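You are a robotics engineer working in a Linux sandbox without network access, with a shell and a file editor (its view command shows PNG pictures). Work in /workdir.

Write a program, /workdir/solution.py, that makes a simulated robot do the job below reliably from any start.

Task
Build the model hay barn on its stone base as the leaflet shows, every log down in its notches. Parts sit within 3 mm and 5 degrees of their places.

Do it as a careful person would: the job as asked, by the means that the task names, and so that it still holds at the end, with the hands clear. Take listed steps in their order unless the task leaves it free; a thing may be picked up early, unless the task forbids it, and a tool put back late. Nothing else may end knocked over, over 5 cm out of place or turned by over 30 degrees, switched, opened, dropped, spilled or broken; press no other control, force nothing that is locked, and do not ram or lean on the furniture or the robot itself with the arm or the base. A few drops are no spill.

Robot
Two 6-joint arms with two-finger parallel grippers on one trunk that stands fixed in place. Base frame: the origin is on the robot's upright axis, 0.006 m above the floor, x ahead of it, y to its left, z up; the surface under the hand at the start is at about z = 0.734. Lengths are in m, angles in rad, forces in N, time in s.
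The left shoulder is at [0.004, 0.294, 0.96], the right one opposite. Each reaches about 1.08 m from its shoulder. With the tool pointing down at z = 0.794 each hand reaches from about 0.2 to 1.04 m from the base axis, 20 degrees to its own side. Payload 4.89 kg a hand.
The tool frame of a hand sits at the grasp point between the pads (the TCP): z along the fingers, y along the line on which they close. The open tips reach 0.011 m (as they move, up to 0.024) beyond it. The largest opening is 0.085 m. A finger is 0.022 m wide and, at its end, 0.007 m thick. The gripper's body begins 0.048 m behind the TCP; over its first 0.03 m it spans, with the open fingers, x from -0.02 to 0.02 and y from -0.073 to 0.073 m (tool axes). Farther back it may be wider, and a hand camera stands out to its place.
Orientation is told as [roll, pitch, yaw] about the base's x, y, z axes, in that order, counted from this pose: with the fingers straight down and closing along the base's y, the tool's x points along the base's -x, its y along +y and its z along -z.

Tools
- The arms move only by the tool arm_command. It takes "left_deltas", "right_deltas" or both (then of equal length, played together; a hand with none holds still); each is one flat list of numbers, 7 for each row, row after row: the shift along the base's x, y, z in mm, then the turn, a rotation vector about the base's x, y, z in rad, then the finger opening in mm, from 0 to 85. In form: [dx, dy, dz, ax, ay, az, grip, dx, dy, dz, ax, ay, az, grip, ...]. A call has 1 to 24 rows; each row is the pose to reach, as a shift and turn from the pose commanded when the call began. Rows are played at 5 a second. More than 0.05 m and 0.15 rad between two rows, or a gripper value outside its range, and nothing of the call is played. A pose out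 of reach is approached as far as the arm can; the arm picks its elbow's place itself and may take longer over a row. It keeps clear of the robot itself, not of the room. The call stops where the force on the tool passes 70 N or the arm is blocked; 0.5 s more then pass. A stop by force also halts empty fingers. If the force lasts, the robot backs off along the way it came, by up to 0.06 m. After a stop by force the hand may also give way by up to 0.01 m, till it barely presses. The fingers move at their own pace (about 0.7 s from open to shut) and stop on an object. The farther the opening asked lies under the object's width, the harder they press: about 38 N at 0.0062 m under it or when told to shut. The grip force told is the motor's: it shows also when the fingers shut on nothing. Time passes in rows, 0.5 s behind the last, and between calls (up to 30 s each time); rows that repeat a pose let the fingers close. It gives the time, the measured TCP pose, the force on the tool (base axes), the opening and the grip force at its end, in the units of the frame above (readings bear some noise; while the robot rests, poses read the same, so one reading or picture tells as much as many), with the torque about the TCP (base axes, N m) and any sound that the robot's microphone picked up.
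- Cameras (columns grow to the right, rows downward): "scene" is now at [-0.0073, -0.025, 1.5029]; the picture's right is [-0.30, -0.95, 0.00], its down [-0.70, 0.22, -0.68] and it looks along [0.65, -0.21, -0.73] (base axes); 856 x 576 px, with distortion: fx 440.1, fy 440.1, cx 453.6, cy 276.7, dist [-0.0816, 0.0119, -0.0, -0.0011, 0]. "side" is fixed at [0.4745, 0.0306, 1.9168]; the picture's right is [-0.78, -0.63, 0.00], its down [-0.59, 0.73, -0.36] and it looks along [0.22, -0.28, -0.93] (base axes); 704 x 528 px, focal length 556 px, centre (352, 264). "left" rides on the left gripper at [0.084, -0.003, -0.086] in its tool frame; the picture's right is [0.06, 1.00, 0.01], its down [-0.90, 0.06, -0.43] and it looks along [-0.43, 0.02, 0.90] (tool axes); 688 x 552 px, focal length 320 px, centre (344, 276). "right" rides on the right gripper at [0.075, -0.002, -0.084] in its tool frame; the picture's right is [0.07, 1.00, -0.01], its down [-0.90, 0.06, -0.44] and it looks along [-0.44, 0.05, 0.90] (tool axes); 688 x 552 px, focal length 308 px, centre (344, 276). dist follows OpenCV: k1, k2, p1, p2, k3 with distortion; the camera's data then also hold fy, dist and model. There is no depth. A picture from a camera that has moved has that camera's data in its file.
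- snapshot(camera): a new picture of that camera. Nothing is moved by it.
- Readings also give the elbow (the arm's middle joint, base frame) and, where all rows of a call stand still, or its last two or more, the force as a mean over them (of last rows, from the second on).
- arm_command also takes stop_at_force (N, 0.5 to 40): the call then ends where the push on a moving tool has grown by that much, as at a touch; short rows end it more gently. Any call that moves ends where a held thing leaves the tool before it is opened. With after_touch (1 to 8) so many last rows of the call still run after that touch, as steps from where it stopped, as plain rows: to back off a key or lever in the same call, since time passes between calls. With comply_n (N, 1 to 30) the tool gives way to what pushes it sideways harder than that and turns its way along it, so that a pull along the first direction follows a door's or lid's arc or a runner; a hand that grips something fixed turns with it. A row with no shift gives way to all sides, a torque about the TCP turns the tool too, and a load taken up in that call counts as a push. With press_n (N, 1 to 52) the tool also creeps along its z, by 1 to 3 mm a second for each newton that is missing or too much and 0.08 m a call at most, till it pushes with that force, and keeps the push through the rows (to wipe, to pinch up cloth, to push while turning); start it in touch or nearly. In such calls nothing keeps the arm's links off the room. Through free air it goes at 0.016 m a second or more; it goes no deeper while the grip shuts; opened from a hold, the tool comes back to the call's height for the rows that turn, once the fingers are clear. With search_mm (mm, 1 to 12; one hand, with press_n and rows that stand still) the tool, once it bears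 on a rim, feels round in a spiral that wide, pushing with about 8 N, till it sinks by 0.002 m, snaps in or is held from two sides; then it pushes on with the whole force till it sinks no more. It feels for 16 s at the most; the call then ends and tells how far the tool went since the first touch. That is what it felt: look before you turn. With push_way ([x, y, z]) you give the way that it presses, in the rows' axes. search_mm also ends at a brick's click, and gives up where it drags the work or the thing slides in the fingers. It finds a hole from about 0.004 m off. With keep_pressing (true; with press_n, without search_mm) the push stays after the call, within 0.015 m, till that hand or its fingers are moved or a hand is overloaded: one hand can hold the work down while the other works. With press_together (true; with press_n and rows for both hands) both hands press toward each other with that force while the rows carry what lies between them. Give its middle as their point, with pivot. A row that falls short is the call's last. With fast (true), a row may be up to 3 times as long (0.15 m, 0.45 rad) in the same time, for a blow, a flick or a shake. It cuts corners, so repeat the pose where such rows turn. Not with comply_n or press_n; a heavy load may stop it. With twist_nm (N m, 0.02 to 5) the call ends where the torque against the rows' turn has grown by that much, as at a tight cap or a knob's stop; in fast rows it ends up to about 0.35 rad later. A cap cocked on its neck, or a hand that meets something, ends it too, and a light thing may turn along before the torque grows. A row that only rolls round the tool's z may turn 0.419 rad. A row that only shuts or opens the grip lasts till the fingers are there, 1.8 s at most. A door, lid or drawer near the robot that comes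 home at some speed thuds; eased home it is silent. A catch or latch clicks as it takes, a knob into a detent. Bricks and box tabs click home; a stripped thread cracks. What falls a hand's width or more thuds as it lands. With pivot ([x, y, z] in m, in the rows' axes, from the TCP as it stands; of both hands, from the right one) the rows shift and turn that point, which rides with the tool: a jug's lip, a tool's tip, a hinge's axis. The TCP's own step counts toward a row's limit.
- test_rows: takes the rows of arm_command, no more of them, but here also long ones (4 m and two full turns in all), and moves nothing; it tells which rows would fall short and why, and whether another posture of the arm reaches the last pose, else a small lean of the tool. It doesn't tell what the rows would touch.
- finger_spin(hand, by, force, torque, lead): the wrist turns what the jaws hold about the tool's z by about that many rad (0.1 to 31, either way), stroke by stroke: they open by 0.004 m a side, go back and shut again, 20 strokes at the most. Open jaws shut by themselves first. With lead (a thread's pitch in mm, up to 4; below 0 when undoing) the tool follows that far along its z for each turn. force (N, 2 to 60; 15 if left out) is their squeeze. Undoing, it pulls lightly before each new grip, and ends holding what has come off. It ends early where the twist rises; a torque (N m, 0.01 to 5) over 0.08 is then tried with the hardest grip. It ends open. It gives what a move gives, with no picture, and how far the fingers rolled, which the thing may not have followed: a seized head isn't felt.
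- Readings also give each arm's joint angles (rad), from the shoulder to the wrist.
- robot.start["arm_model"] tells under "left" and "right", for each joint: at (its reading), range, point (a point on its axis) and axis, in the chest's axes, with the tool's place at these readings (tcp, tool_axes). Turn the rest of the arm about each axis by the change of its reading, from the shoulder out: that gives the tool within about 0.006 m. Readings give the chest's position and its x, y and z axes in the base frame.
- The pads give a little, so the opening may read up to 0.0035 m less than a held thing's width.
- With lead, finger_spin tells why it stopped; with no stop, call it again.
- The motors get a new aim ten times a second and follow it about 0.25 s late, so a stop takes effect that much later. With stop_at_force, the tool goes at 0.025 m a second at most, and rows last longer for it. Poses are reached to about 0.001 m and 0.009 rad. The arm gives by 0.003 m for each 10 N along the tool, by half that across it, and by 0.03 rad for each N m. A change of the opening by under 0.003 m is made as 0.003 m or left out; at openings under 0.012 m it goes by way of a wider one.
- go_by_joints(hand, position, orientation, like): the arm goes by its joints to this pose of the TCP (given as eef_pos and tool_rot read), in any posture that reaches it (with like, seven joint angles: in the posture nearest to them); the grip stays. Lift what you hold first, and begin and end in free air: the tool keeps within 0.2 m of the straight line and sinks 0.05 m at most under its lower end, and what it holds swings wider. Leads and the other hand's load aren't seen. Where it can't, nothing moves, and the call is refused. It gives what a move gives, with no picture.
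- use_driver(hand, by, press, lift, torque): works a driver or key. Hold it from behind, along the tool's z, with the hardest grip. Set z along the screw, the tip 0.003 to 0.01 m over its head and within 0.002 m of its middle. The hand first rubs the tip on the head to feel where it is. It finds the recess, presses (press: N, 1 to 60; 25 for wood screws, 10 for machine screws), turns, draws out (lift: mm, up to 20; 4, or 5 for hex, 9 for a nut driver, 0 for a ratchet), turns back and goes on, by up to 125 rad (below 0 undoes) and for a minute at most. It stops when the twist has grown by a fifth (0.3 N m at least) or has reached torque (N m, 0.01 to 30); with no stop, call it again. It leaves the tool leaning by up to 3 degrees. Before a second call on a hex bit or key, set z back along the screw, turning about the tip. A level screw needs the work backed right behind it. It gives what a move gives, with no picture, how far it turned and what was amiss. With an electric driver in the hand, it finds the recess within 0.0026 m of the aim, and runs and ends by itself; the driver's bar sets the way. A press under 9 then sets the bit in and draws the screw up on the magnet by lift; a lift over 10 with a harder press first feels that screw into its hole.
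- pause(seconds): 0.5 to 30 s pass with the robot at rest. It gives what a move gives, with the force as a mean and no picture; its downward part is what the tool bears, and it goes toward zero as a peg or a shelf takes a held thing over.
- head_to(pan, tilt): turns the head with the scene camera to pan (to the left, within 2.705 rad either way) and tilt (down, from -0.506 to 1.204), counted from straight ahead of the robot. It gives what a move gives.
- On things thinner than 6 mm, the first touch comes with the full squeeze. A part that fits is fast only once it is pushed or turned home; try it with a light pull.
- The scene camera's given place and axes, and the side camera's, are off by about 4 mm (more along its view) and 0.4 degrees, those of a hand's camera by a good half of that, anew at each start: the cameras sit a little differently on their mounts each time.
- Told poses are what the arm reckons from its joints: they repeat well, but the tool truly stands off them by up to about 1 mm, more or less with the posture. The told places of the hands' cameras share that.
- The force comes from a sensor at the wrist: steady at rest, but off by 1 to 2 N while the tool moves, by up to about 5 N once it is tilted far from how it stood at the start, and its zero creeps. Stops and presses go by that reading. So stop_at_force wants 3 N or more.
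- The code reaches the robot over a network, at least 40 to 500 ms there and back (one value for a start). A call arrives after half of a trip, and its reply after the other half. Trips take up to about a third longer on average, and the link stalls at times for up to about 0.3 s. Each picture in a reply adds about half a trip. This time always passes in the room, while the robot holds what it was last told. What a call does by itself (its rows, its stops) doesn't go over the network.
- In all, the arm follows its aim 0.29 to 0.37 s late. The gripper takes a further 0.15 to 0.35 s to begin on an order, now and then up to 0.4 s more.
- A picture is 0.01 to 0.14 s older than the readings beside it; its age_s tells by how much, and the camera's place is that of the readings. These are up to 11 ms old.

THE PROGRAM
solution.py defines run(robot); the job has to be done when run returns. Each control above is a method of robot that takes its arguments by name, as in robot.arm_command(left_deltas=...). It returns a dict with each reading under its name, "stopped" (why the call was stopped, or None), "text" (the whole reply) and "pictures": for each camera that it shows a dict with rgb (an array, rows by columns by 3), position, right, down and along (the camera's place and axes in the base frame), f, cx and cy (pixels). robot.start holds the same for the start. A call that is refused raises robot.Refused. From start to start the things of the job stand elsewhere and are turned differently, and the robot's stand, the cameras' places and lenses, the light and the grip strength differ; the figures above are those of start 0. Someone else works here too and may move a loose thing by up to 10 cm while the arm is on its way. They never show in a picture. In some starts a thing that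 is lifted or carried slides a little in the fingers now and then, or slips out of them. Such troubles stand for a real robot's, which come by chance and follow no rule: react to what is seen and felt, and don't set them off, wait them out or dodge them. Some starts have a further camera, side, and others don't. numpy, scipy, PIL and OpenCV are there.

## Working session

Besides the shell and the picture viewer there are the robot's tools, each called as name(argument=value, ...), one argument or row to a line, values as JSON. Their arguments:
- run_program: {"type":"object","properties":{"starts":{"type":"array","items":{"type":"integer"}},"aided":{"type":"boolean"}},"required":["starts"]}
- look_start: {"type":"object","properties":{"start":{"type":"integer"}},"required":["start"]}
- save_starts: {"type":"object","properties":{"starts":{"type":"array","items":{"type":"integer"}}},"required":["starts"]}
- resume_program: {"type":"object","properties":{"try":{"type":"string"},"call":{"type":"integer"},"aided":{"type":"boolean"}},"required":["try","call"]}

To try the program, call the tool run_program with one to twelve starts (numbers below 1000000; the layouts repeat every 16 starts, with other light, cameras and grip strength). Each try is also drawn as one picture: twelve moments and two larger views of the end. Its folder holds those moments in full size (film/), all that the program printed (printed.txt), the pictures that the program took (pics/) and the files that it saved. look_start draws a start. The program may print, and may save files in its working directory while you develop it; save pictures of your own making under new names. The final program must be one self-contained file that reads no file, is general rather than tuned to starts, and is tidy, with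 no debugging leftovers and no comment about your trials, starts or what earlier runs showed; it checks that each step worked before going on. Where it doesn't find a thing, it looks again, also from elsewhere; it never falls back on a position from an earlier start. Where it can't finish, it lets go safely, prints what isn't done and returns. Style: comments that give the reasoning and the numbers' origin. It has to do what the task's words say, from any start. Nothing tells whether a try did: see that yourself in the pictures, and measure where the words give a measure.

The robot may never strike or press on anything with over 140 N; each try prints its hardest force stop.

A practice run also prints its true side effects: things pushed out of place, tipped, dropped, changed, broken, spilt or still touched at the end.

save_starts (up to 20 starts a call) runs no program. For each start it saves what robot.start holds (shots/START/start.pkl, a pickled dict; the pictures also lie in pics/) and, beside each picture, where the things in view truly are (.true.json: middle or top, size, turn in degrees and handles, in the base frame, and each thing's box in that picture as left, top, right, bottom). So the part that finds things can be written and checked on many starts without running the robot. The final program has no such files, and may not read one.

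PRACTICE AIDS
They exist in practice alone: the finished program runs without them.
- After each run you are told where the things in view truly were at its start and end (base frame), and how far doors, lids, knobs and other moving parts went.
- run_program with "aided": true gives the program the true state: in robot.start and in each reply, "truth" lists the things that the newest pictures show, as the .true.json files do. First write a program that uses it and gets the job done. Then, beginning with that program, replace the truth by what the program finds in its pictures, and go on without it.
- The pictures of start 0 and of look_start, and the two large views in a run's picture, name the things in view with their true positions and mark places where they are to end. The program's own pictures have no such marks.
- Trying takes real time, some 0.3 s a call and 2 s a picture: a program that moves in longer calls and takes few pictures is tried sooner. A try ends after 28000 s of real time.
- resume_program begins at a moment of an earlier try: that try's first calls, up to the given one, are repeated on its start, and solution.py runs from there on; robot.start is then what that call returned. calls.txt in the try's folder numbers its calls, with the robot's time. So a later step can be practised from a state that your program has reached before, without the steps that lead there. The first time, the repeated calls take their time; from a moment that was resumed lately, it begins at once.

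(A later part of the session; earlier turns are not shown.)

```bash
cd /workdir && cat src/60_job.py
```

```text
# --------------------------------------------------------------------------
# The job
# --------------------------------------------------------------------------

TOUCH = 4.0       # N: just over the noise of a moving wrist sensor, and too little to shift the base
LOOKOUT = 260.0   # from this height a hand's camera has a part and its surroundings in view
PATIENCE = 120    # steps of work; the barn takes 17 to 25 when nothing goes wrong


class Setback(Exception):
    """A step didn't work out.  With `place`, things there have to be looked at anew."""

    def __init__(self, message, place=None):
        super().__init__(message)
        self.place = place


class Builder:
    def __init__(self, robot):
        self.robot = robot
        self.arms = [Arm(robot, "left"), Arm(robot, "right")]
        self.table = self.planner = None
        self.grasps = {}         # how each arm last took hold of a part
        self.doubts = []         # places that have to be looked at anew
        self.tries = Counter()   # how often each seat has been tried
        self.unfound = None      # the parts that the last search of the table didn't turn up
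        self.dead_ends = 0

    # ---- moving about

    def go(self, arm, goal, opening=None):
        opening = arm.opening if opening is None else opening
        way = self.planner.way(arm, goal, opening)
        arrived = way and arm.follow(way, opening)
        self.check_load(arm)
        if not arrived:
            raise Setback(f"the {arm.side} arm didn't get through")

    def travel(self, arm, goal, opening=None):
        self.park(self.planner.other(arm))
        self.go(arm, goal, opening)

    def park(self, arm):
        if norm(arm.aim - arm.rest) > 20:
            self.go(arm, arm.rest)

    def check_load(self, arm):
        if arm.load and arm.width < BOARD_TOP / 2:
            (shape, held), arm.load = arm.load, None
            LOG_("drop at", desc(arm.tool), "barn", desc(inv(self.table.barn) @ arm.tool))
            raise Setback(f"a {shape.name} slipped out", apply(arm.tool @ held, shape.middle))

    # ---- finding things

    def head_picture(self, pan):
        self.robot.head_to(pan=pan, tilt=0.8)
        return self.robot.snapshot(camera="scene")["pictures"]["scene"]

    def survey(self):
        """Find the table and the base."""
        for arm in self.arms:
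            calibrated = arm.calibrate()
            arm.move(arm.rest)
            if not (calibrated or arm.calibrate()):
                print(f"the {arm.side} camera doesn't make out its fingers; going by its told place")
        for pan in (-0.2, 0.1, -0.5):
            picture = self.head_picture(pan)
            self.table = Table(picture)
            self.planner = Planner(self.table, self.arms)
            if self.find_barn():
                self.table.align(picture)
                self.table.observe(self.table.head_view(picture))
                return
            for arm in self.arms:
                self.park(arm)
        raise Setback("the stone base is nowhere to be seen")

    def look_at(self, point):
        arm, T = self.planner.lookout(point, LOOKOUT)
        self.travel(arm, T, opening=85)
        return arm, arm.look(self.table)

    def find_barn(self):
        """Measure from above where the barn stands.  Returns whether it was found."""
        table = self.table
        view = self.look_at(table.barn[:3, 3])[1]
        near = grid((27, 3), (27, 3), (20, 5), FIXED, FIXED, (4 * DEG, 2 * DEG))
        # Someone may have moved it by up to 10 cm.
        for moves in ([near], [grid((112, 4), (112, 4), FIXED, FIXED, FIXED, (30 * DEG, 3 * DEG)), near]):
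            T = table.barn
            for batch in moves:
                T = best_of(view, table.built, T, batch)
            T, support = fit([view], table.built, T, (3, 3, 5, 0.002, 0.002, 0.03), reach=(5, 3, 2))
            LOG_("base", desc(T), round(support, 2))
            if support > 0.65:
                table.barn = level(T)
                return True
        return False

    def take_stock(self):
        """See every part from near, and look all over the table for any that are still missing."""
        table, seen_from = self.table, []
        cells = table.cells
        spots = [cells[int(i * len(cells)), int(j * cells.shape[1])]
                 for j in (0.87, 0.62, 0.38, 0.13) for i in (0.75, 0.47, 0.18)]
        while True:
            coarse = [part.middle for part in table.loose if part.grain > 1.6]
            to_see = [place for place in coarse if all(norm((place - p)[:2]) > 40 for p in seen_from)]
            if to_see:
                # From left to right, so that each arm comes out only once.
                first = max(to_see, key=lambda place: place[1])
                place = np.mean([place for place in to_see if norm(place - first) < 250], 0)
                place = first if any(norm(place - p) < 40 for p in seen_from) else place
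            elif table.missing() and spots:
                place = spots.pop(0)
            else:
                return
            seen_from.append(place)
            puzzling = table.observe(self.look_at(place)[1])
            LOG_("stock", place, len(coarse), len(table.loose), puzzling)
            for odd in puzzling:
                if table.missing() and not to_see and norm((odd - place)[:2]) < 220:
                    self.study(odd)

    def study(self, place):
        """Find out how things lie round a place, however they may have fallen."""
        arm, view = self.look_at(place)
        views, middle = [view], arm.aim
        for shift in (X, Y, -X, -Y):
            self.go(arm, arm.drawn_in(middle @ pose(45 * shift)))
            views.append(arm.look(self.table))
        self.table.sort_out(views, place)
        LOG_("studied", place, len(self.table.loose), len(self.table.built), [s.name for s in self.table.missing()])

    def see_part(self, view, part):
        """Measure a loose part from near.  Returns whether the picture bears it out."""
        shape, others, found = part.shape, self.planner.obstacles(part), []
        askew = self.table.is_askew(part)
        spread = (3, 3, 1.5, 0.05, 0.02, 0.03) if askew else (3, 3, 0.5, 0.003, 0.003, 0.03)
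        moves = grid((8, 1), (4, 1)) if askew else grid((36, 1), (14, 1), FIXED, FIXED, FIXED, (3 * DEG, DEG))
        frame = along(part.middle, part.T[:3, 0])
        for roll in (0, np.pi / 2) if shape in LOGS else (0,):
            pieces = [(shape, inv(frame) @ part.T @ rolled(shape, roll))]
            T, support = fit([view], pieces, best_of(view, pieces, frame, moves, others), spread, others, reach=(4, 3, 2))
            T = T @ pieces[0][1]
            found.append((support, T, view.paint([*others, (shape, T)])))
        # A log on its side has much the same edges as one that is the right way up,
        # but what is under it shows through its notches.
        notches = view.clear & ~grown(found[0][2] == found[-1][2], 1)
        support, T, _ = max(found, key=lambda entry: entry[0]
                            - 0.3 * abs(entry[2] - view.warmth)[notches].sum() / (notches.sum() + 50))
        LOG_(" pick", askew, desc(inv(part.T) @ T), [round(entry[0], 2) for entry in found])
        if support > 0.62:
            part.T, part.grain = Part(shape, T).T, 0.0
        return support > 0.62

    def see_load(self, arm):
        """Measure how the part sits in the fingers, where it may have slid or swung.  Returns the picture."""
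        (shape, held), others = arm.load, self.table.standing()
        view = arm.look(self.table)
        pads = pose(Z * (tip_reach(arm.width) - 8))
        pieces = [(shape, inv(pads) @ held)]
        slid = grid((12, 1), FIXED, (14, 2), FIXED, (12 * DEG, 2 * DEG))
        crooked = grid(FIXED, FIXED, (14, 2), (28 * DEG, 4 * DEG), (36 * DEG, 3 * DEG))
        lengthwise = np.array([pose(shift * held[:3, 0]) for shift in range(-100, 101)])
        for moves, roll in (([slid], 0.01), ([crooked, lengthwise, crooked, slid], 0.05)):
            T = view.tool @ pads
            for batch in moves:
                T = best_of(view, pieces, T, batch, others)
            T, support = fit([view], pieces, T, (2, 0.5, 2, roll, 0.04, 0.01), others)
            LOG_("  held", desc(inv(held) @ inv(view.tool) @ T @ pieces[0][1]), round(support, 2), round(arm.width, 1))
            if support > 0.65:
                arm.load = shape, inv(view.tool) @ T @ pieces[0][1]
                return view
        arm.grip(0)
        self.check_load(arm)
        raise Setback(f"the {shape.name} can't be made out in the fingers")

    def see_barn(self, view, others):
        """Measure the base, and the uppermost parts, which may lean a little since the notches have
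        play.  Returns the barn's pose as these parts tell it, and as they would if they were set upright."""
        table = self.table
        standing, upper = table.standing(), max(len(table.built) - 3, 0)
        T = best_of(view, table.built, table.barn, grid((4, 1), (4, 1), FIXED, FIXED, FIXED, (DEG, DEG)), others)
        top, support = fit([view], table.built[upper:], T, (2, 2, 0.7, 0.001, 0.001, 0.02), standing[:upper] + others)
        base, base_support = fit([view], table.built[:1], table.barn, (1.5, 1.5, 0.5, 0.001, 0.001, 0.01),
                                 standing[1:] + others, reach=(4, 3, 2))
        in_sight = len(view.edges(BASE, base, standing[1:] + others)[0]) > 80
        LOG_("  base", desc(inv(table.barn) @ base)[[0, 1, 2, 5]], round(base_support, 2), in_sight, "lean", desc(inv(base) @ top)[[0, 1, 2, 5]], round(support, 2))
        if support < 0.5:
            raise Setback("the barn doesn't look as it should", table.barn[:3, 3])
        if not in_sight or base_support < 0.6:
            return top, top
        table.barn = level(base)
        return top, raised(base, (top - base)[2, 3])

    # ---- taking a part

    def close_on(self, arm, goal, grasp, shape):
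        """Go the last bit to the goal and shut the fingers, or else come back."""
        start = arm.aim
        if arm.move(goal, step=5, stop_at_force=TOUCH + 1):
            arm.grip(0)
            LOG_("  gripped", arm.reply["clock"], round(arm.width, 1), arm.force)
            # The pads give by up to 3.5 mm.
            if arm.width > BOARD_TOP / 2 and abs(arm.width - grasp.width) < 5:
                self.grasps[arm] = grasp
                return
            arm.grip(max(grasp.opening, min(arm.width + 6, 85)))
        arm.move(start, step=10)
        self.planner.failed.append(goal)
        raise Setback(f"the fingers didn't get hold of the {shape.name}", goal[:3, 3])

    def approach(self, arm, part, goal, opening):
        """Hover over the goal and measure the part from there, since it may have been moved."""
        table, hover = self.table, backed_off(goal, HOVER)
        # Wide open, the fingers hide less of the part.
        wide = self.planner.is_clear(arm, hover, 70, self.planner.obstacles(part), 4)
        self.travel(arm, hover, max(opening, 70) if wide else opening)
        view = arm.look(table)
        if not self.see_part(view, part):
            table.loose.remove(part)
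            table.observe(view)
            self.planner.failed.append(goal)
            moved = not table.missing() and not any(part.overlaps(other) for other in table.loose)
            table.loose = [other for other in table.loose if not part.overlaps(other)]
            raise Setback(f"the {part.shape.name} doesn't lie as it did", None if moved else part.middle)
        table.observe(view)

    def slide(self, move):
        arm, part, expected = move.arm, move.part, move.part.middle
        self.approach(arm, part, move.tool, 0)
        goal = pose(part.middle - expected) @ move.tool
        arm.move(raised(goal, HOVER / 2), opening=0)
        self.lower(arm, raised(goal, -2), -Z)
        LOG_("  touch", desc(inv(goal) @ arm.tool), (arm.tool - goal)[:3, 3], arm.force)
        if abs((arm.tool - goal)[2, 3]) < 5:
            # The arm gives by 0.3 mm for each newton, so this presses with about 4 N more.
            goal = raised(arm.tool, -1.2)
            arm.play([goal] + arm.line(goal, pose(move.shift) @ goal, 5), stop_at_force=15)
            LOG_("  slid", (arm.tool - goal)[:3, 3], arm.force)
            part.T = pose((arm.tool - goal)[:3, 3] * (1, 1, 0)) @ part.T
        self.planner.failed.append(move.tool)
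        arm.move(arm.drawn_in(raised(arm.aim, HOVER)), step=10)
        self.table.loose = [other for other in self.table.loose if other is not part]
        self.doubts.append(part.middle)

    def pick(self, move):
        arm, grasp, table, shape = move.arm, move.grasp, self.table, move.part.shape
        planned = move.start @ grasp.tool
        self.approach(arm, move.part, planned, grasp.opening)
        goal = min(alike(shape, move.part.T), key=lambda T: norm(turn_between(T, move.start))) @ grasp.tool
        if norm(turn_between(goal, planned)) > 10 * DEG or not arm.reaches(goal, -4) or not self.planner.is_clear(
                arm, goal, grasp.opening, self.planner.obstacles(move.part), 0.5):
            raise Setback(f"the {shape.name} needs another grasp")
        arm.move(backed_off(goal, HOVER - 8), opening=grasp.opening)
        self.close_on(arm, goal, grasp, shape)
        table.loose = [part for part in table.loose if part is not move.part]
        arm.load = shape, inv(grasp.tool)
        arm.move(arm.drawn_in(raised(goal, HOVER)), step=15)
        self.check_load(arm)
        self.see_load(arm)

    def hand_over(self, giver):
        """Pass a part that was taken by its side or back to the other hand.  Returns that arm."""
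        taker, shape, opening = self.planner.other(giver), giver.load[0], self.grasps[giver].opening
        plan = self.planner.meeting(giver, giver.load, opening)
        if plan is None:
            raise Setback(f"the {shape.name} can't be passed on as it is held")
        grasp, taking, T = plan
        LOG_(" hand over", grasp.params, desc(T))
        self.travel(giver, T @ inv(giver.load[1]))
        self.go(taker, T @ taking @ pose(-Z * HOVER), grasp.opening)
        self.see_load(giver)
        goal = giver.tool @ giver.load[1] @ taking
        if too_close(hand_shape(opening), giver.tool, hand_shape(grasp.opening), goal, 2):
            raise Setback(f"the {shape.name} has slid too far to be passed on")
        taker.move(goal @ pose(-Z * 35), step=10)
        self.close_on(taker, goal, grasp, shape)
        giver.grip(opening)
        giver.load, taker.load = None, (shape, inv(taking))
        giver.move(giver.aim @ pose(-Z * HOVER), step=10)
        self.park(giver)
        self.see_load(taker)
        return taker

    # ---- putting it down

    def lower(self, arm, goal, way):
        """Come down along `way` till the part bears, slowly over the last bit."""
        near, beyond = pose(-14 * way) @ goal, pose(2.5 * way) @ goal
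        arm.play(arm.line(arm.aim, near, 4) + arm.line(near, beyond, 1.5), stop_at_force=TOUCH)
        self.check_load(arm)

    def let_go(self, arm, distance):
        arm.grip(self.grasps[arm].opening)
        arm.load = None
        arm.settle()
        arm.move(arm.drawn_in(backed_off(arm.aim, distance)), step=10)

    def set_down(self, arm):
        shape, held = arm.load
        spot = self.planner.free_spot(arm, self.grasps[arm].face)
        if spot is None:
            raise Setback(f"there is no room to set the {shape.name} down")
        self.travel(arm, raised(spot @ inv(held), HOVER))
        try:
            self.see_load(arm)
        except Setback:
            # The table is then found by touch alone.
            if not arm.load:
                raise
        self.lower(arm, spot @ inv(arm.load[1]), -Z)
        LOG_("  put", desc(spot), desc(inv(spot) @ arm.tool @ arm.load[1]), arm.force)
        self.let_go(arm, HOVER)
        part = Part(shape, spot)
        if not self.see_part(arm.look(self.table), part):
            raise Setback(f"the {shape.name} didn't stay as it was set down", part.middle)
        self.table.loose.append(part)

    def lower_anywhere(self, arm):
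        """The last resort: feel the way straight down, so that the part doesn't fall when it is let go."""
        self.lower(arm, arm.drawn_in(raised(arm.aim, self.table.height + LOG - arm.aim[2, 3])), -Z)
        self.let_go(arm, HOVER)

    def seat(self, move):
        arm, table, shape = move.arm, self.table, move.part.shape
        inner, top, down = inv(table.barn) @ move.end, table.barn, -(table.barn @ move.seat)[:3, 2]

        def tool_at(height):
            return pose(-height * down) @ top @ inner @ inv(arm.load[1])

        def too_high():
            return off_place(shape, arm.tool @ arm.load[1], top @ inner)[2]

        self.travel(arm, arm.drawn_in(tool_at(OVER_SEAT)))
        for attempts_left in (2, 1, 0):
            view = self.see_load(arm)
            top, upright = self.see_barn(view, [(shape, view.tool @ arm.load[1])])
            if not (arm.reaches(tool_at(0), -8) and self.planner.is_clear(
                    arm, tool_at(0), move.grasp.opening, self.planner.obstacles(), 0)):
                raise Setback(f"the {shape.name} has slid too far in the fingers")
            self.lower(arm, tool_at(0), down)
            LOG_("  down", desc(inv(top @ inner) @ arm.tool @ arm.load[1]), arm.force)
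            if too_high() > 2.5:
                # It may only have slid down in the fingers on the way.
                self.see_load(arm)
            if 2.5 < too_high() < 2 * NOTCH_DEPTH and shape is not PANEL:
                # Caught on a notch's bevel: pushed gently and free to give way, it slides in.
                arm.play([arm.aim] * 8, press_n=8, comply_n=1, push_way=down.tolist())
                arm.settle()
                self.check_load(arm)
                LOG_("  push", desc(inv(top @ inner) @ arm.tool @ arm.load[1]), arm.force)
            # One that is well inside its notches drops the rest of the way when it is let go.
            if too_high() < (2.8 if attempts_left else 1.5 * NOTCH_DEPTH):
                break
            arm.move(tool_at(OVER_SEAT), step=10)
        else:
            raise Setback(f"the {shape.name} doesn't go down", table.barn[:3, 3])
        # With the part still in hand, the walls under it are set upright.
        shift = (upright @ inner - arm.tool @ arm.load[1])[:3, 3] * (1, 1, 0)
        if shape is not PANEL and norm(shift) > 0.6:
            arm.play([pose(shift.clip(-2, 2)) @ arm.aim] * 2)
        self.let_go(arm, OVER_SEAT)
        self.tries[id(move.seat)] += 1
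        self.check_seat(arm.look(table), shape, move.seat)

    def check_seat(self, view, shape, seat):
        """Count a part as built if the picture shows it in its seat, else as loose."""
        table = self.table
        top, upright = self.see_barn(view, [(shape, table.barn @ seat)])
        T = best_of(view, [(shape, SAME)], top @ seat, grid((8, 1), (2, 1)), table.standing())
        T, support = fit([view], [(shape, SAME)], T, (2, 2, 3, 0.02, 0.04, 0.02), table.standing(), reach=(6, 3, 2))
        error = off_place(shape, T, upright @ seat).max()
        LOG_("  done", desc(inv(upright @ seat) @ T), round(support, 2), round(error, 1))
        if support < 0.62:
            raise Setback(f"the {shape.name} isn't in its seat", table.barn[:3, 3])
        # Laying it a third time wouldn't better a part that is just within the task's measure.
        if error > (IN_PLACE if self.tries[id(seat)] < 2 else 3):
            table.loose.append(Part(shape, T))
            raise Setback(f"the {shape.name} is {error:.1f} mm off its place")
        table.built.append((shape, seat))

    # ---- the whole barn

    def work(self):
        """Do the most pressing thing.  Returns whether there is more to do."""
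        table = self.table
        loaded = [arm for arm in self.arms if arm.load]
        if loaded:
            self.set_down(loaded[0])
        elif self.doubts:
            place = self.doubts.pop()
            if norm(place - table.barn[:3, 3]) < 5:
                self.find_barn()
            self.study(place)
        elif table.next_step() is None:
            # With the hands off it, the barn must still stand as it was built.
            if self.find_barn():
                return False
            self.dead_ends += 1
            self.study(table.barn[:3, 3])
        elif self.unfound is None or table.missing() - self.unfound:
            self.take_stock()
            if table.missing():
                self.study(table.barn[:3, 3])
            self.unfound = table.missing()
        elif move := self.planner.next_move():
            self.carry_out(move)
        else:
            # Before giving up, everything that matters is looked at and tried afresh.
            self.dead_ends += 1
            self.planner.failed.clear()
            self.unfound = None
            for part in table.loose[:]:
                if part.shape is table.next_step()[0]:
                    table.loose.remove(part)
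                    self.doubts.append(part.middle)
        return self.dead_ends < 3

    def carry_out(self, move):
        if isinstance(move, Slide):
            LOG_("slide", move.part.shape.name, move.arm.side, desc(move.tool), move.shift)
            self.slide(move)
            return
        LOG_(move.part.shape.name, move.arm.side, move.grasp.params, move.start[:2, 3].round(), "seat" if move.seat is not None else "table", move.arm.reply["clock"])
        self.pick(move)
        if move.seat is not None:
            self.seat(move)
        else:
            self.set_down(self.hand_over(move.arm) if move.grasp.face else move.arm)

    def build(self):
        for _ in range(PATIENCE):
            try:
                if not self.work():
                    return
            except Setback as setback:
                print(setback)
                self.doubts += [] if setback.place is None else [setback.place]

    def finish(self):
        """Put down what is still in hand, bring the hands clear, and tell what isn't done."""
        for arm in sorted(self.arms, key=lambda arm: not arm.load):
            for step in [self.set_down, self.lower_anywhere]:
                with suppress(Setback, self.robot.Refused):
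                    if arm.load:
                        step(arm)
            try:
                self.park(arm)
            except Setback:
                arm.move(arm.drawn_in(backed_off(arm.aim, 2 * HOVER)), step=10)
        undone = KIT - Counter(shape for shape, _ in self.table.built)
        if undone:
            print("Not on the barn:", ", ".join(f"{count} x {shape.name}" for shape, count in undone.items()))
        else:
            print("The barn is built.")


def run(robot):
    builder = Builder(robot)
    try:
        builder.survey()
        builder.build()
    except (Setback, robot.Refused) as trouble:
        print("Giving up:", trouble)
    builder.finish()
```

```bash
cd /workdir && ls dev runs runs/* | head -120 && cat dev/dv.py dev/wrap.py dev/slip.py dev/ed.py dev/lg.sh dev/lv.sh dev/show.py
```

```text
dev:
caldata.pkl
dv.py
ed.py
lay
lg.sh
lv.sh
mklay.py
plan.py
rect.py
show.py
slip.py
t1.py
t10.py
t11.py
t12.py
t13.py
t14.py
t15.py
t16.py
t17.py
t18.py
t19.py
t2.py
t3.py
t4.py
t5.py
t6.py
t7.py
t8.py
t9.py
wrap.py
x1.py
x2.py
x_slide.py
xlib.py

runs:
002_start0
003_start0
005_start16
007_start0
008_start101
008_start108
008_start111
008_start113
009_start0
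009_start2
010_start1
010_start12
010_start15
010_start3
010_start4
010_start5
010_start6
010_start9
011_start15
011_start3
011_start4
011_start5
012_start12
012_start5
012_start6
013_start10
013_start11
013_start12
013_start13
013_start14
013_start5
013_start6
013_start7
013_start8
013_start9

runs/002_start0:
base0.pkl
base1.pkl
base2.pkl
calls.txt
film
film.png
gab0.pkl
gab1.pkl
gab2.pkl
gab3.pkl
gab4.pkl
gab5.pkl
leaf0.pkl
leaf1.pkl
leaf2.pkl
leaf3.pkl
leaf4.pkl
log0.pkl
log1.pkl
log2.pkl
log3.pkl
log4.pkl
pics
printed.txt
roof0.pkl
scene.pkl
solution.py

runs/003_start0:
baseside.pkl
calls.txt
drag0.pkl
drag1.pkl
film
film.png
g0.pkl
g22.pkl
g40.pkl
g85.pkl
gside.pkl
held.pkl
own0.pkl
own12.pkl
own22.pkl
own30.pkl
import glob, json, pickle, sys, os, time
exec(''.join(open(f).read() for f in sorted(glob.glob('/workdir/src/*.py'))))
np.set_printoptions(precision=2,suppress=True,linewidth=170)
def loadpk(f):
    return list(pickle.load(open(f,'rb'))['pictures'].items())[0]
def loadpng(f):
    p=json.load(open(f[:-4]+'.json')); p['rgb']=cv2.imread(f)[...,::-1].copy(); return p
def toolT(d,h):
    T=pose(np.array(d[h+'_eef_pos'])*1000); T[:3,:3]=Rotation.from_euler('xyz',d[h+'_tool_rot']).as_matrix()@np.diag([-1.,1,-1]); return T
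def mounts(s):
    d=pickle.load(open(f'/workdir/shots/{s}/start.pkl','rb'))
    return {h:inv(toolT(d,h))@camera_pose(d['pictures'][h]) for h in ('left','right')}
def mkview(p,mount,opening=85):
    C=camera_pose(p); return View(p,C,tool=C@inv(mount),opening=opening)
def draw(view,items,scale=2,res=True):
    im=cv2.resize(view.picture['rgb'][...,::-1],None,fx=scale,fy=scale,interpolation=cv2.INTER_CUBIC)
    cs,_=cv2.findContours(cv2.resize((~view.clear).astype(np.uint8),None,fx=scale,fy=scale,interpolation=0),cv2.RETR_LIST,cv2.CHAIN_APPROX_SIMPLE)
    cv2.drawContours(im,cs,-1,(255,0,255),1)
    for i,(s,T) in enumerate(items):
        m=view.match(s,T,2,items[:i]+items[i+1:]); r=m.misses(T)
        for q,e,w in zip(view.project(apply(T,m.points)),r,m.weight):
            cv2.circle(im,tuple(np.rint(((q+.5)*scale-.5)*8).astype(int).tolist()),8 if scale>1 else 4,(255,128,0) if w<.1 else (0,255,0) if abs(e)<.9 else (0,0,255),-1,cv2.LINE_AA,3)
    return im
def flatpose(x,y,z,yaw): return pose((x,y,z),Z*yaw*DEG)
def desc(T): return np.r_[T[:3,3],Rotation.from_matrix(T[:3,:3]).as_euler('xyz',degrees=True)]
SH={'short log':SHORT,'long log':LONG,'gable':GABLE,'roof panel':PANEL,'barn base':BASE}
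def truth(s):
    th={}
    for f in glob.glob(f'/workdir/shots/{s}/pics/*.true.json'):
        for t in json.load(open(f))['things']: th[(t['name'],tuple(t['centre']))]=t
    return [(SH[t['name']],flatpose(t['centre'][0]*1000,t['centre'][1]*1000,t['foot_top_z'][0]*1000,t['yaw'])) for t in th.values()]
STARTS=sorted(int(x) for x in os.listdir('/workdir/shots'))
COL={'short log':(255,0,0),'long log':(0,0,255),'gable':(0,255,0),'roof panel':(255,0,255)}
def drawmap(view,tb,scale=1):
    im=cv2.resize(view.picture['rgb'][...,::-1],None,fx=scale,fy=scale,interpolation=cv2.INTER_CUBIC)
    for sh,T in [(p.shape,p.T) for p in tb.loose]+tb.standing()+[(tb.backdrop,tb.top)]:
        for q in view.edges(sh,T)[1]: cv2.circle(im,tuple(np.rint((q+.5)*scale-.5).astype(int).tolist()),0,COL.get(sh.name,(0,255,255)),-1)
    c=tb.cells
    for q in view.project(np.vstack([c[0],c[-1],c[:,0],c[:,-1]]))[::3].clip(-1e4,1e4): cv2.circle(im,tuple(np.rint(q*scale).astype(int).tolist()),1,(255,255,255),-1)
    return im
def score(tb,th):
    miss=[];err=[0];used=[]
    for sh,T in th:
        if sh is BASE: continue
        c=[p for p in tb.loose if p.shape is sh and norm(p.T[:2,3]-T[:2,3])<25]
        if c: err.append(norm(c[0].T[:2,3]-T[:2,3]));used.append(c[0])
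        else: miss.append((sh.name,T[:2,3].round().tolist()))
    return f"n {[sum(p.shape is s for p in tb.loose) for s in (SHORT,LONG,GABLE,PANEL)]} err med {np.median(err):.1f} max {max(err):.1f} miss {miss}"
def LOG_(*a): print(*a)
SH['stone base']=BASE
def mktable(d):
    tb=Table.__new__(Table);tb.top,tb.low,tb.high,tb.barn=d['top'],d['low'],d['high'],d['barn'];tb.backdrop=Shape('b',[Convex(c) for c in d['backdrop']],10.)
    tb.built=[(SH[n],T) for n,T in d['built']];tb.loose=[Part(SH[n],T,g) for n,T,g in d['loose']];return tb
def rec(run,i):
    d=pickle.load(open(glob.glob(f'/workdir/runs/{run}/views{i//10:02d}.pkl')[0],'rb'))[i%10];d['picture']['rgb']=cv2.imdecode(d['picture']['rgb'],1)
    return View(d['picture'],d['camera'],d['colours'],d['tool'],d['opening']),mktable(d['table']),d


import pickle as _pk, time as _time, traceback as _tb
np.set_printoptions(precision=1,suppress=True,linewidth=170)
def desc(T): return np.r_[T[:3,3],Rotation.from_matrix(T[:3,:3]).as_euler('xyz',degrees=True)]
_log=[];_views=[]
def LOG_(*a): _log.append(' '.join(str(x) for x in a))
_print=print
def print(*a): LOG_('!!',*a);_print(*[str(x)[:50] for x in a[:2]])
def _state(tb): return dict(top=tb.top.copy(),low=tb.low,high=tb.high,barn=tb.barn.copy(),backdrop=[s.corners for s in tb.backdrop.solids],loose=[(q.shape.name,q.T,q.grain) for q in tb.loose],built=[(s.name,T) for s,T in tb.built])
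def _rec(v,tb,colours,opening,load,side):
    p=dict(v.picture);p['rgb']=cv2.imencode('.png',p['rgb'])[1]
    _views.append(dict(picture=p,camera=v.camera,tool=v.tool,colours=colours,opening=opening,side=side,load=load and (load[0].name,load[1]),table=_state(tb) if hasattr(tb,'loose') else None));LOG_(f'      [view {len(_views)-1} {side}]')
_look=Arm.look
def _look2(self,table):
    v=_look(self,table);_rec(v,table,self.colours,self.width,self.load,self.side);return v
Arm.look=_look2
_obs=Table.observe
def _obs2(self,view,*a,**k):
    if view.tool is None:_rec(view,self,self.head_colours,0,None,'head')
    return _obs(self,view,*a,**k)
Table.observe=_obs2
class _Spy:
    def __init__(s,r): s.r=r;s.n=0
    def __getattr__(s,k):
        f=getattr(s.r,k)
        if k in('start','Refused'): return f
        def g(**kw):
            d=f(**kw);s.n+=1;st=d.get('stopped') or ''
            extra=[l for l in d['text'].split('\n') if not l.startswith(('clock','left_','right_','chest','head pan','taken')) and 'changed by as much' not in l and 'joints allow' not in l and l.strip()]
            if extra: LOG_('    call',s.n,d.get('clock'),d.get('left_grip_width'),d.get('right_grip_width'),' | '.join(extra)[:400])
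            return d
        return g
_run=run
def run(robot):
    t=_time.process_time()
    try: _run(_Spy(robot))
    except Exception: LOG_(_tb.format_exc());_print(_tb.format_exc()[-700:])
    LOG_('cpu',_time.process_time()-t)
    open('log.txt','w').write('\n'.join(_log)+'\n')
    for i in range(0,len(_views),10): _pk.dump(_views[i:i+10],open(f'views{i//10:02d}.pkl','wb'))

# dev only: opens the fingers part way through some carries
_g0=_Spy.__getattr__;_S=dict(rng=None,arm=None,n=0)
_go=Builder.go
def _go2(self,arm,goal,opening=None):
    if _S['rng'] is None:_S['rng']=np.random.default_rng(int(abs(self.robot.start['left_eef_pos'][1])*1e4)+SEED)
    _S['arm']=(arm,self.table) if arm.load and _S['rng'].random()<PSLIP and _S['n']<NSLIP else None
    try: return _go(self,arm,goal,opening)
    finally:_S['arm']=None
Builder.go=_go2
def _g1(s,k):
    f=_g0(s,k)
    if k!='arm_command' or not _S['arm']: return f
    def g(**kw):
        arm,tb=_S['arm'];key=arm.side+'_deltas';rows=np.reshape(kw[key],(-1,7));_S['arm']=None;_S['n']+=1
        k=int(_S['rng'].integers(int(len(rows)*LATE),max(len(rows)-2,int(len(rows)*LATE)+1)));rows=rows[:k+3];rows[k:,6]=min(arm.width+25,85)
        f(**{key:rows.ravel().tolist()});d=f(**{key:[0]*7*2});d['stopped']='forced';LOG_('FORCED',k);return d
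    return g
_Spy.__getattr__=_g1
SEED,PSLIP,NSLIP,LATE=0,0.4,8,0.3
def sub(f,a,b,n=1):
    s=open(f).read(); assert a in s,(f,a); open(f,'w').write(s.replace(a,b,n))
def between(f,a,b,new):
    s=open(f).read(); i=s.index(a); j=s.index(b,i) if b else len(s); open(f,'w').write(s[:i]+new+s[j:])
G,V,A,T,P,J=['/workdir/src/'+n+'.py' for n in ('10_geometry','20_vision','30_arm','40_table','50_plan','60_job')]
# lg.sh run  -> log without views and gaps
grep -v "\[view\| gap " runs/$1/log.txt | sed 's/  */ /g; s/np.float64//g; s/np.float32//g; s/array//g' | cut -c1-${2:-150}
grep -v " gap \|stock" runs/$1/log.txt | sed 's/  */ /g; s/np.float64//g; s/np.float32//g; s/array//g' | tr '\n' '~' | sed 's/~ \[view \([0-9]*\) [a-z]*\]/ v\1/g' | tr '~' '\n' | cut -c1-${2:-130}
exec(open('/workdir/dev/dv.py').read())
# show.py out cols run:i ...   draws the recorded table state and load on each view
ims=[]
for a in sys.argv[3:]:
    run,i=a.split(':');v,tb,d=rec(run+'/' if 'start' in run else run,int(i)) if 0 else rec(run,int(i))
    im=drawmap(v,tb)
    if d['load']:
        for q in v.edges(SH[d['load'][0]],v.tool@d['load'][1])[1]: cv2.circle(im,tuple(np.rint(q).astype(int).tolist()),1,(0,255,0),-1)
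    im=cv2.resize(im,(688,552));cv2.putText(im,a,(5,20),0,.6,(0,255,255),2);ims.append(im)
c=int(sys.argv[2]);ims+=[0*ims[0]]*(-len(ims)%c)
cv2.imwrite(sys.argv[1],np.vstack([np.hstack(ims[i:i+c]) for i in range(0,len(ims),c)]))
```

```bash
cd /workdir && cat dev/t15.py dev/t16.py dev/t18.py dev/plan.py dev/x_slide.py dev/t13.py dev/t12.py
```

```text
exec(open('/workdir/dev/dv.py').read())
import re
TR={6:[(710,-114),(710,-114),(705,-48),(657,-120)],7:[(598,-173),(596,-173),(534,-153),(582,-223)],8:[(700,-203),(700,-204),(760,-176),(678,-157)],9:[(641,-212),(640,-211),(658,-147),(589,-197)],10:[(612,61),(612,61),(548,47),(599,113)],11:[(654,-172),(653,-172),(587,-172),(652,-223)],12:[(768,-138),(769,-139),(785,-75),(719,-126)],13:[(656,-274),(656,-274),(590,-268),(652,-325)],14:[(603,-153),(604,-152),(670,-149),(608,-204)]}
ims=[]
for s,tr in TR.items():
    run=f'013_start{s}';i=int(re.findall(r'\[view (\d+)',open(f'/workdir/runs/{run}/log.txt').read())[-1]);v,tb,d=rec(run,i)
    st=tb.standing();B,sb=fit([v],tb.built[:1],tb.barn,(2,2,.5,.001,.001,.01),st[1:],reach=(4,3,2));it=[(BASE,B)]
    print(s,d['side'],'base',(B[:2,3]-tr[0]).round(1),round(sb,2),len(v.edges(BASE,B,st[1:])[0]))
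    for k in range(13,18):
        sh,T=st[k];T,sp=fit([v],[(sh,SAME)],T,(2,2,.5,.003,.003,.02),st[:k]+st[k+1:],reach=(4,3,2));it.append((sh,T))
        e=(inv(B)@T-tb.built[k][1])[:3,3];m=apply(T,sh.middle);t=[np.array(x) for x in tr[1:] if norm(m[:2]-x)<8]
        print('    ',sh.name,e.round(1),round(sp,2),'true',(B[:2,:2].T@(t[0]-tr[0])-apply(tb.built[k][1],sh.middle)[:2]).round(1) if t else '')
    ims.append(cv2.resize(draw(v,it+st[1:13],2),(688,552),interpolation=cv2.INTER_AREA))
cv2.imwrite('v/a.png',np.vstack([np.hstack(ims[i:i+3]) for i in range(0,6,3)]))
exec(open('/workdir/dev/dv.py').read())
import re
from scipy.optimize import least_squares
TR={5:(848,-60,737),6:(710,-114,733),7:(598,-173,750),8:(700,-203,738),9:(641,-212,739),10:(612,61,731),11:(654,-172,743),12:(768,-138,733),13:(656,-274,747),14:(603,-153,739)}
for s in map(int,sys.argv[1:]):
    run=f'013_start{s}';n=min(int(re.findall(r'\[view (\d+)',open(f'/workdir/runs/{run}/log.txt').read())[-1]),70)
    D={'left':[],'right':[]}
    for i in range(n):
        v,tb,d=rec(run,i)
        if v.tool is None or i==0 or norm((v.eye-tb.barn[:3,3])[:2])>330: continue
        oth=tb.standing()[1:]+tb.lying()+([(SH[d['load'][0]],v.tool@d['load'][1])] if d['load'] else [])
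        B,sp=fit([v],[(BASE,SAME)],tb.barn,(2,2,1.5,.004,.004,.01),oth,reach=(4,3,2));m=v.match(BASE,B,2,oth)
        if sp>.6 and len(m.weight)>60:
            k=(abs(m.misses(B))<.9)&(m.weight>.1);D[d['side']].append((i,Match(v,m.points[k],m.normals[k],m.levels[k],m.weight[k]),tb.barn))
    for side,L in D.items():
        if len(L)<3: continue
        B0=L[0][2]
        def res(x,one=None,dx=np.zeros(3)):
            B=pose(dx)@B0@pose(x[:3],Z*x[3]*DEG);C=pose(x[7:10],x[4:7]*DEG)
            return np.concatenate([m.misses(m.view.tool@inv(C)@inv(m.view.tool)@B) for _,m,_ in (L if one is None else [one])])
        out=[]
        for w in ([1e3]*6,[1]*3+[1e3]*3,[1]*6):
            r=least_squares(lambda x:np.r_[res(x),x[4:]*w],np.zeros(10));x=r.x
            dv=np.array([least_squares(lambda d:np.r_[res(x,o,np.r_[d,0]),d],np.zeros(2)).x for o in L])
            out.append(f'px {np.sqrt(np.mean(res(x)**2)):.2f} xy {dv.std(0)} err {((B0@pose(x[:3]))[:3,3]-TR[s]).round(1)} rot {x[4:7]} tr {x[7:].round(1)}')
        print(s,side,len(L),'\n   '+'\n   '.join(out),flush=True)
exec(open('/workdir/dev/dv.py').read())
s=int(sys.argv[1]);run=f'013_start{s}';B0=None
for i in range(0,int(sys.argv[2])):
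    v,tb,d=rec(run,i)
    if B0 is None: B0=rec(run,2)[1].barn
    if v.tool is None or norm((v.eye-B0[:3,3])[:2])>300: continue
    oth=tb.standing()[1:]+tb.lying()+([(SH[d['load'][0]],v.tool@d['load'][1])] if d['load'] else [])
    B,sp=fit([v],[(BASE,SAME)],B0,(2,2,2,.01,.01,.01),oth,reach=(5,4,3,2));n=len(v.edges(BASE,B,oth)[0])
    if n>100: print(i,d['side'],n,desc(inv(B0)@B),round(sp,2),(v.eye-B0[:3,3]).round())
exec(open('/workdir/dev/dv.py').read())
class Fake:
    def __init__(s): s.start=pickle.load(open('/workdir/shots/0/start.pkl','rb'))
    def snapshot(s,camera): return s.start
arms=[Arm(Fake(),h) for h in ('left','right')]
def load(k):
    d=pickle.load(open(f'/workdir/dev/lay/{k}.pkl','rb'));tb=Table.__new__(Table)
    d['backdrop'][0]=d['backdrop'][0]-7.5*X
    tb.top,tb.low,tb.high,tb.barn=d['top'],d['low'],d['high'],d['barn'];tb.backdrop=Shape('b',[Convex(c) for c in d['backdrop']],10.);tb.built=[(BASE,SAME)]
    tb.loose=[Part(SH[n],T,1) for n,T in d['loose']];return tb
def simulate(tb,ways=True):
    pl=Planner(tb,arms);out=[]
    for a in arms: a.aim=a.rest;a.load=None
    def go(a,T,op,park=True):
        o=pl.other(a)
        if park and norm(o.aim-o.rest)>1: go(o,o.rest,o.width,False)
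        if ways:
            w=pl.way(a,T,op)
            if w is None: out.append('**NOWAY**')
            elif max(norm((A-B)[:3,3]) for A,B in zip([a.aim]+w,w))>50 or max(norm(turn_between(A,B)) for A,B in zip([a.aim]+w,w))>.15: out.append('**ROW**')
        a.aim=T;a.width=op
    for n in range(40):
        if tb.next_step() is None: break
        t=time.time();m=pl.next_move();t=time.time()-t
        if m is None:
            shape,seats=tb.next_step()
            out.append(f'**FAIL {shape.name} seatings={len(pl.seatings(shape))} {[desc(p.T).round().tolist() for p in tb.loose if p.shape is shape]}**');break
        if isinstance(m,Slide):
            go(m.arm,backed_off(m.tool,HOVER),0);m.part.T=pose(m.shift)@m.part.T;m.arm.aim=pose(m.shift)@m.arm.aim
            out.append(f'slide{m.arm.side[0].upper()}({m.shift[:2].round()},lean {np.degrees(np.arccos(-m.tool[2,2].clip(-1,1))):.0f},roll {m.arm.strain(m.tool)[1]:.1f})[{t:.0f}s]');continue
        a,g,sh=m.arm,m.grasp,m.part.shape
        go(a,backed_off(m.start@g.tool,HOVER),g.opening);tb.loose.remove(m.part);a.load=sh,inv(g.tool);a.width=g.width
        out.append(sh.name[0]+a.side[0].upper()+('' if g.params==(0,0,0,0) else '(%d,%d,%d,%d)'%g.params)+('>' if m.seat is None else '')+(f'[{t:.0f}s]' if t>3 else ''))
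        if g.face:
            g2,taking,T=pl.meeting(a,a.load,g.opening);b=pl.other(a);out[-1]+='H(%d,%d,%d,%d)'%g2.params+str((T[:3,3]-Z*tb.height).round())
            go(a,T@g.tool,g.width);go(b,T@taking@pose(-Z*HOVER),g2.opening,False);b.aim=T@taking;a.aim=a.aim@pose(-Z*HOVER);a.load=None;b.load=sh,inv(taking);b.width=g2.width;a,g=b,g2
        if m.seat is None:
            S=pl.free_spot(a,0);go(a,raised(S@inv(a.load[1]),HOVER),g.width);tb.loose.append(Part(sh,S,1))
        else:
            tilt=np.degrees(np.arccos(min(1,m.end[:3,2]@(tb.barn@m.seat)[:3,2])));out[-1]+=f'/{tilt:.0f}' if tilt>1 else ''
            go(a,pose(25*(tb.barn@m.seat)[:3,2])@m.end@g.tool,g.width);tb.built.append((sh,m.seat))
        a.load=None;a.width=g.opening
    return ' '.join(out)
if __name__=='__main__':
    for k in map(int,sys.argv[1:]) if sys.argv[1:] else range(16):
        t=time.time();print(k,simulate(load(k)),round(time.time()-t,1),flush=True)

def _run(robot):
    b=Builder(robot);b.survey();b.take_stock();b.unfound=b.table.missing()
    for p in [p for p in b.table.loose if p.shape is PANEL and p.middle[0]>930]+[p for p in b.table.loose if p.shape is LONG][:1]:
        m=b.planner.slide([p])
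        if not m: LOG_('none');continue
        try:
            b.carry_out(m);b.work()
            q=min(b.table.loose,key=lambda q:norm(q.middle-p.middle));LOG_('result',desc(inv(p.T)@q.T))
        except Setback as e: print(e)
    for a in b.arms:b.park(a)
exec(open('/workdir/dev/dv.py').read())
import re
# which views remove parts by the gone test; and upright-vs-side scores at picks
for run in sys.argv[1:]:
    L=open(f'/workdir/runs/{run}/log.txt').read().split('\n')
    for k,l in enumerate(L):
        m=re.search(r'\[view (\d+)',l)
        if not m or not (L[k+1].startswith(' pick') or L[k+1].startswith('stock')): continue
        i=int(m.group(1));v,tb,d=rec(run,i)
        fixed=tb.standing();open_view=v.clear&~grown(v.paint(fixed)>0,2)
        for p in tb.loose:
            ray=p.middle-v.eye;g=(ray@ray)/abs(ray[2])/v.picture['f']
            slack=int(3*max(p.grain/g,1))+1;seen=open_view&(v.paint([(p.shape,p.T)])>0);bare=seen&~grown((v.warmth>.25)|~open_view,slack)
            if bare.sum()>max(.04*seen.sum(),15): print(run,i,'GONE' if bare.sum()>max(.15*seen.sum(),30) else 'near',p.shape.name,p.middle.round(),'grain',round(g,1),'bare',bare.sum(),'seen',seen.sum(),'all',(v.paint([(p.shape,p.T)])>0).sum(),'w',np.median(v.warmth[bare]).round(2))
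        if L[k+1].startswith(' pick') and ',' in L[k+1]:
            p=min((p for p in tb.loose if p.shape in LOGS),key=lambda p:norm(p.middle-v.tool[:3,3]),default=None)
            if p is None or norm((p.middle-v.tool[:3,3])[:2])>90: continue
            fr=along(p.middle,p.T[:3,0]);oth=tb.standing()+tb.lying(p);R=[]
            for roll in (0,np.pi/2):
                pcs=[(p.shape,inv(fr)@p.T@rolled(p.shape,roll))]
                T,s=fit([v],pcs,best_of(v,pcs,fr,grid((36,1),(14,1),FIXED,FIXED,FIXED,(3*DEG,DEG)),oth),(3,3,.5,.003,.003,.03),oth,reach=(4,3,2))
                R.append((s,v.paint([(p.shape,T@pcs[0][1])])))
            df=v.clear&~grown(R[0][1]==R[1][1],1)
            print(run,i,'  sup %.2f %.2f'%(R[0][0],R[1][0]),'misfit',[round(float(abs(r[1]-v.warmth.clip(0,1))[df].mean()),2) for r in R],df.sum())
exec(open('/workdir/dev/dv.py').read())
ims=[]
for a in sys.argv[1:]:
    run,i=a.split(':');i=int(i)
    R=[rec(run,i+k) for k in range(5)];views=[r[0] for r in R];tb=R[0][1]
    v=views[0];ray=v.tool[:3,2]-.27*v.tool[:3,0];place=v.eye+ray*(tb.height-v.eye[2])/ray[2]
    t=time.time();n=len(tb.loose),len(tb.built);tb.sort_out(views,place);print(a,round(time.time()-t,1),n,len(tb.loose),len(tb.built),[(s.name,k) for s,k in tb.missing().items()])
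    im=draw(v,tb.lying()+tb.standing(),2);c=(2*v.project(tb.loose[-1].middle)).astype(int).clip(250,np.array(im.shape[1::-1])-250)
    im=im[c[1]-250:c[1]+250,c[0]-250:c[0]+250].copy();cv2.putText(im,a,(5,20),0,.6,(0,255,255),2);ims.append(im)
ims+=[0*ims[0]]*(-len(ims)%3)
cv2.imwrite('v/a.png',np.vstack([np.hstack(ims[i:i+3]) for i in range(0,len(ims),3)]))
```

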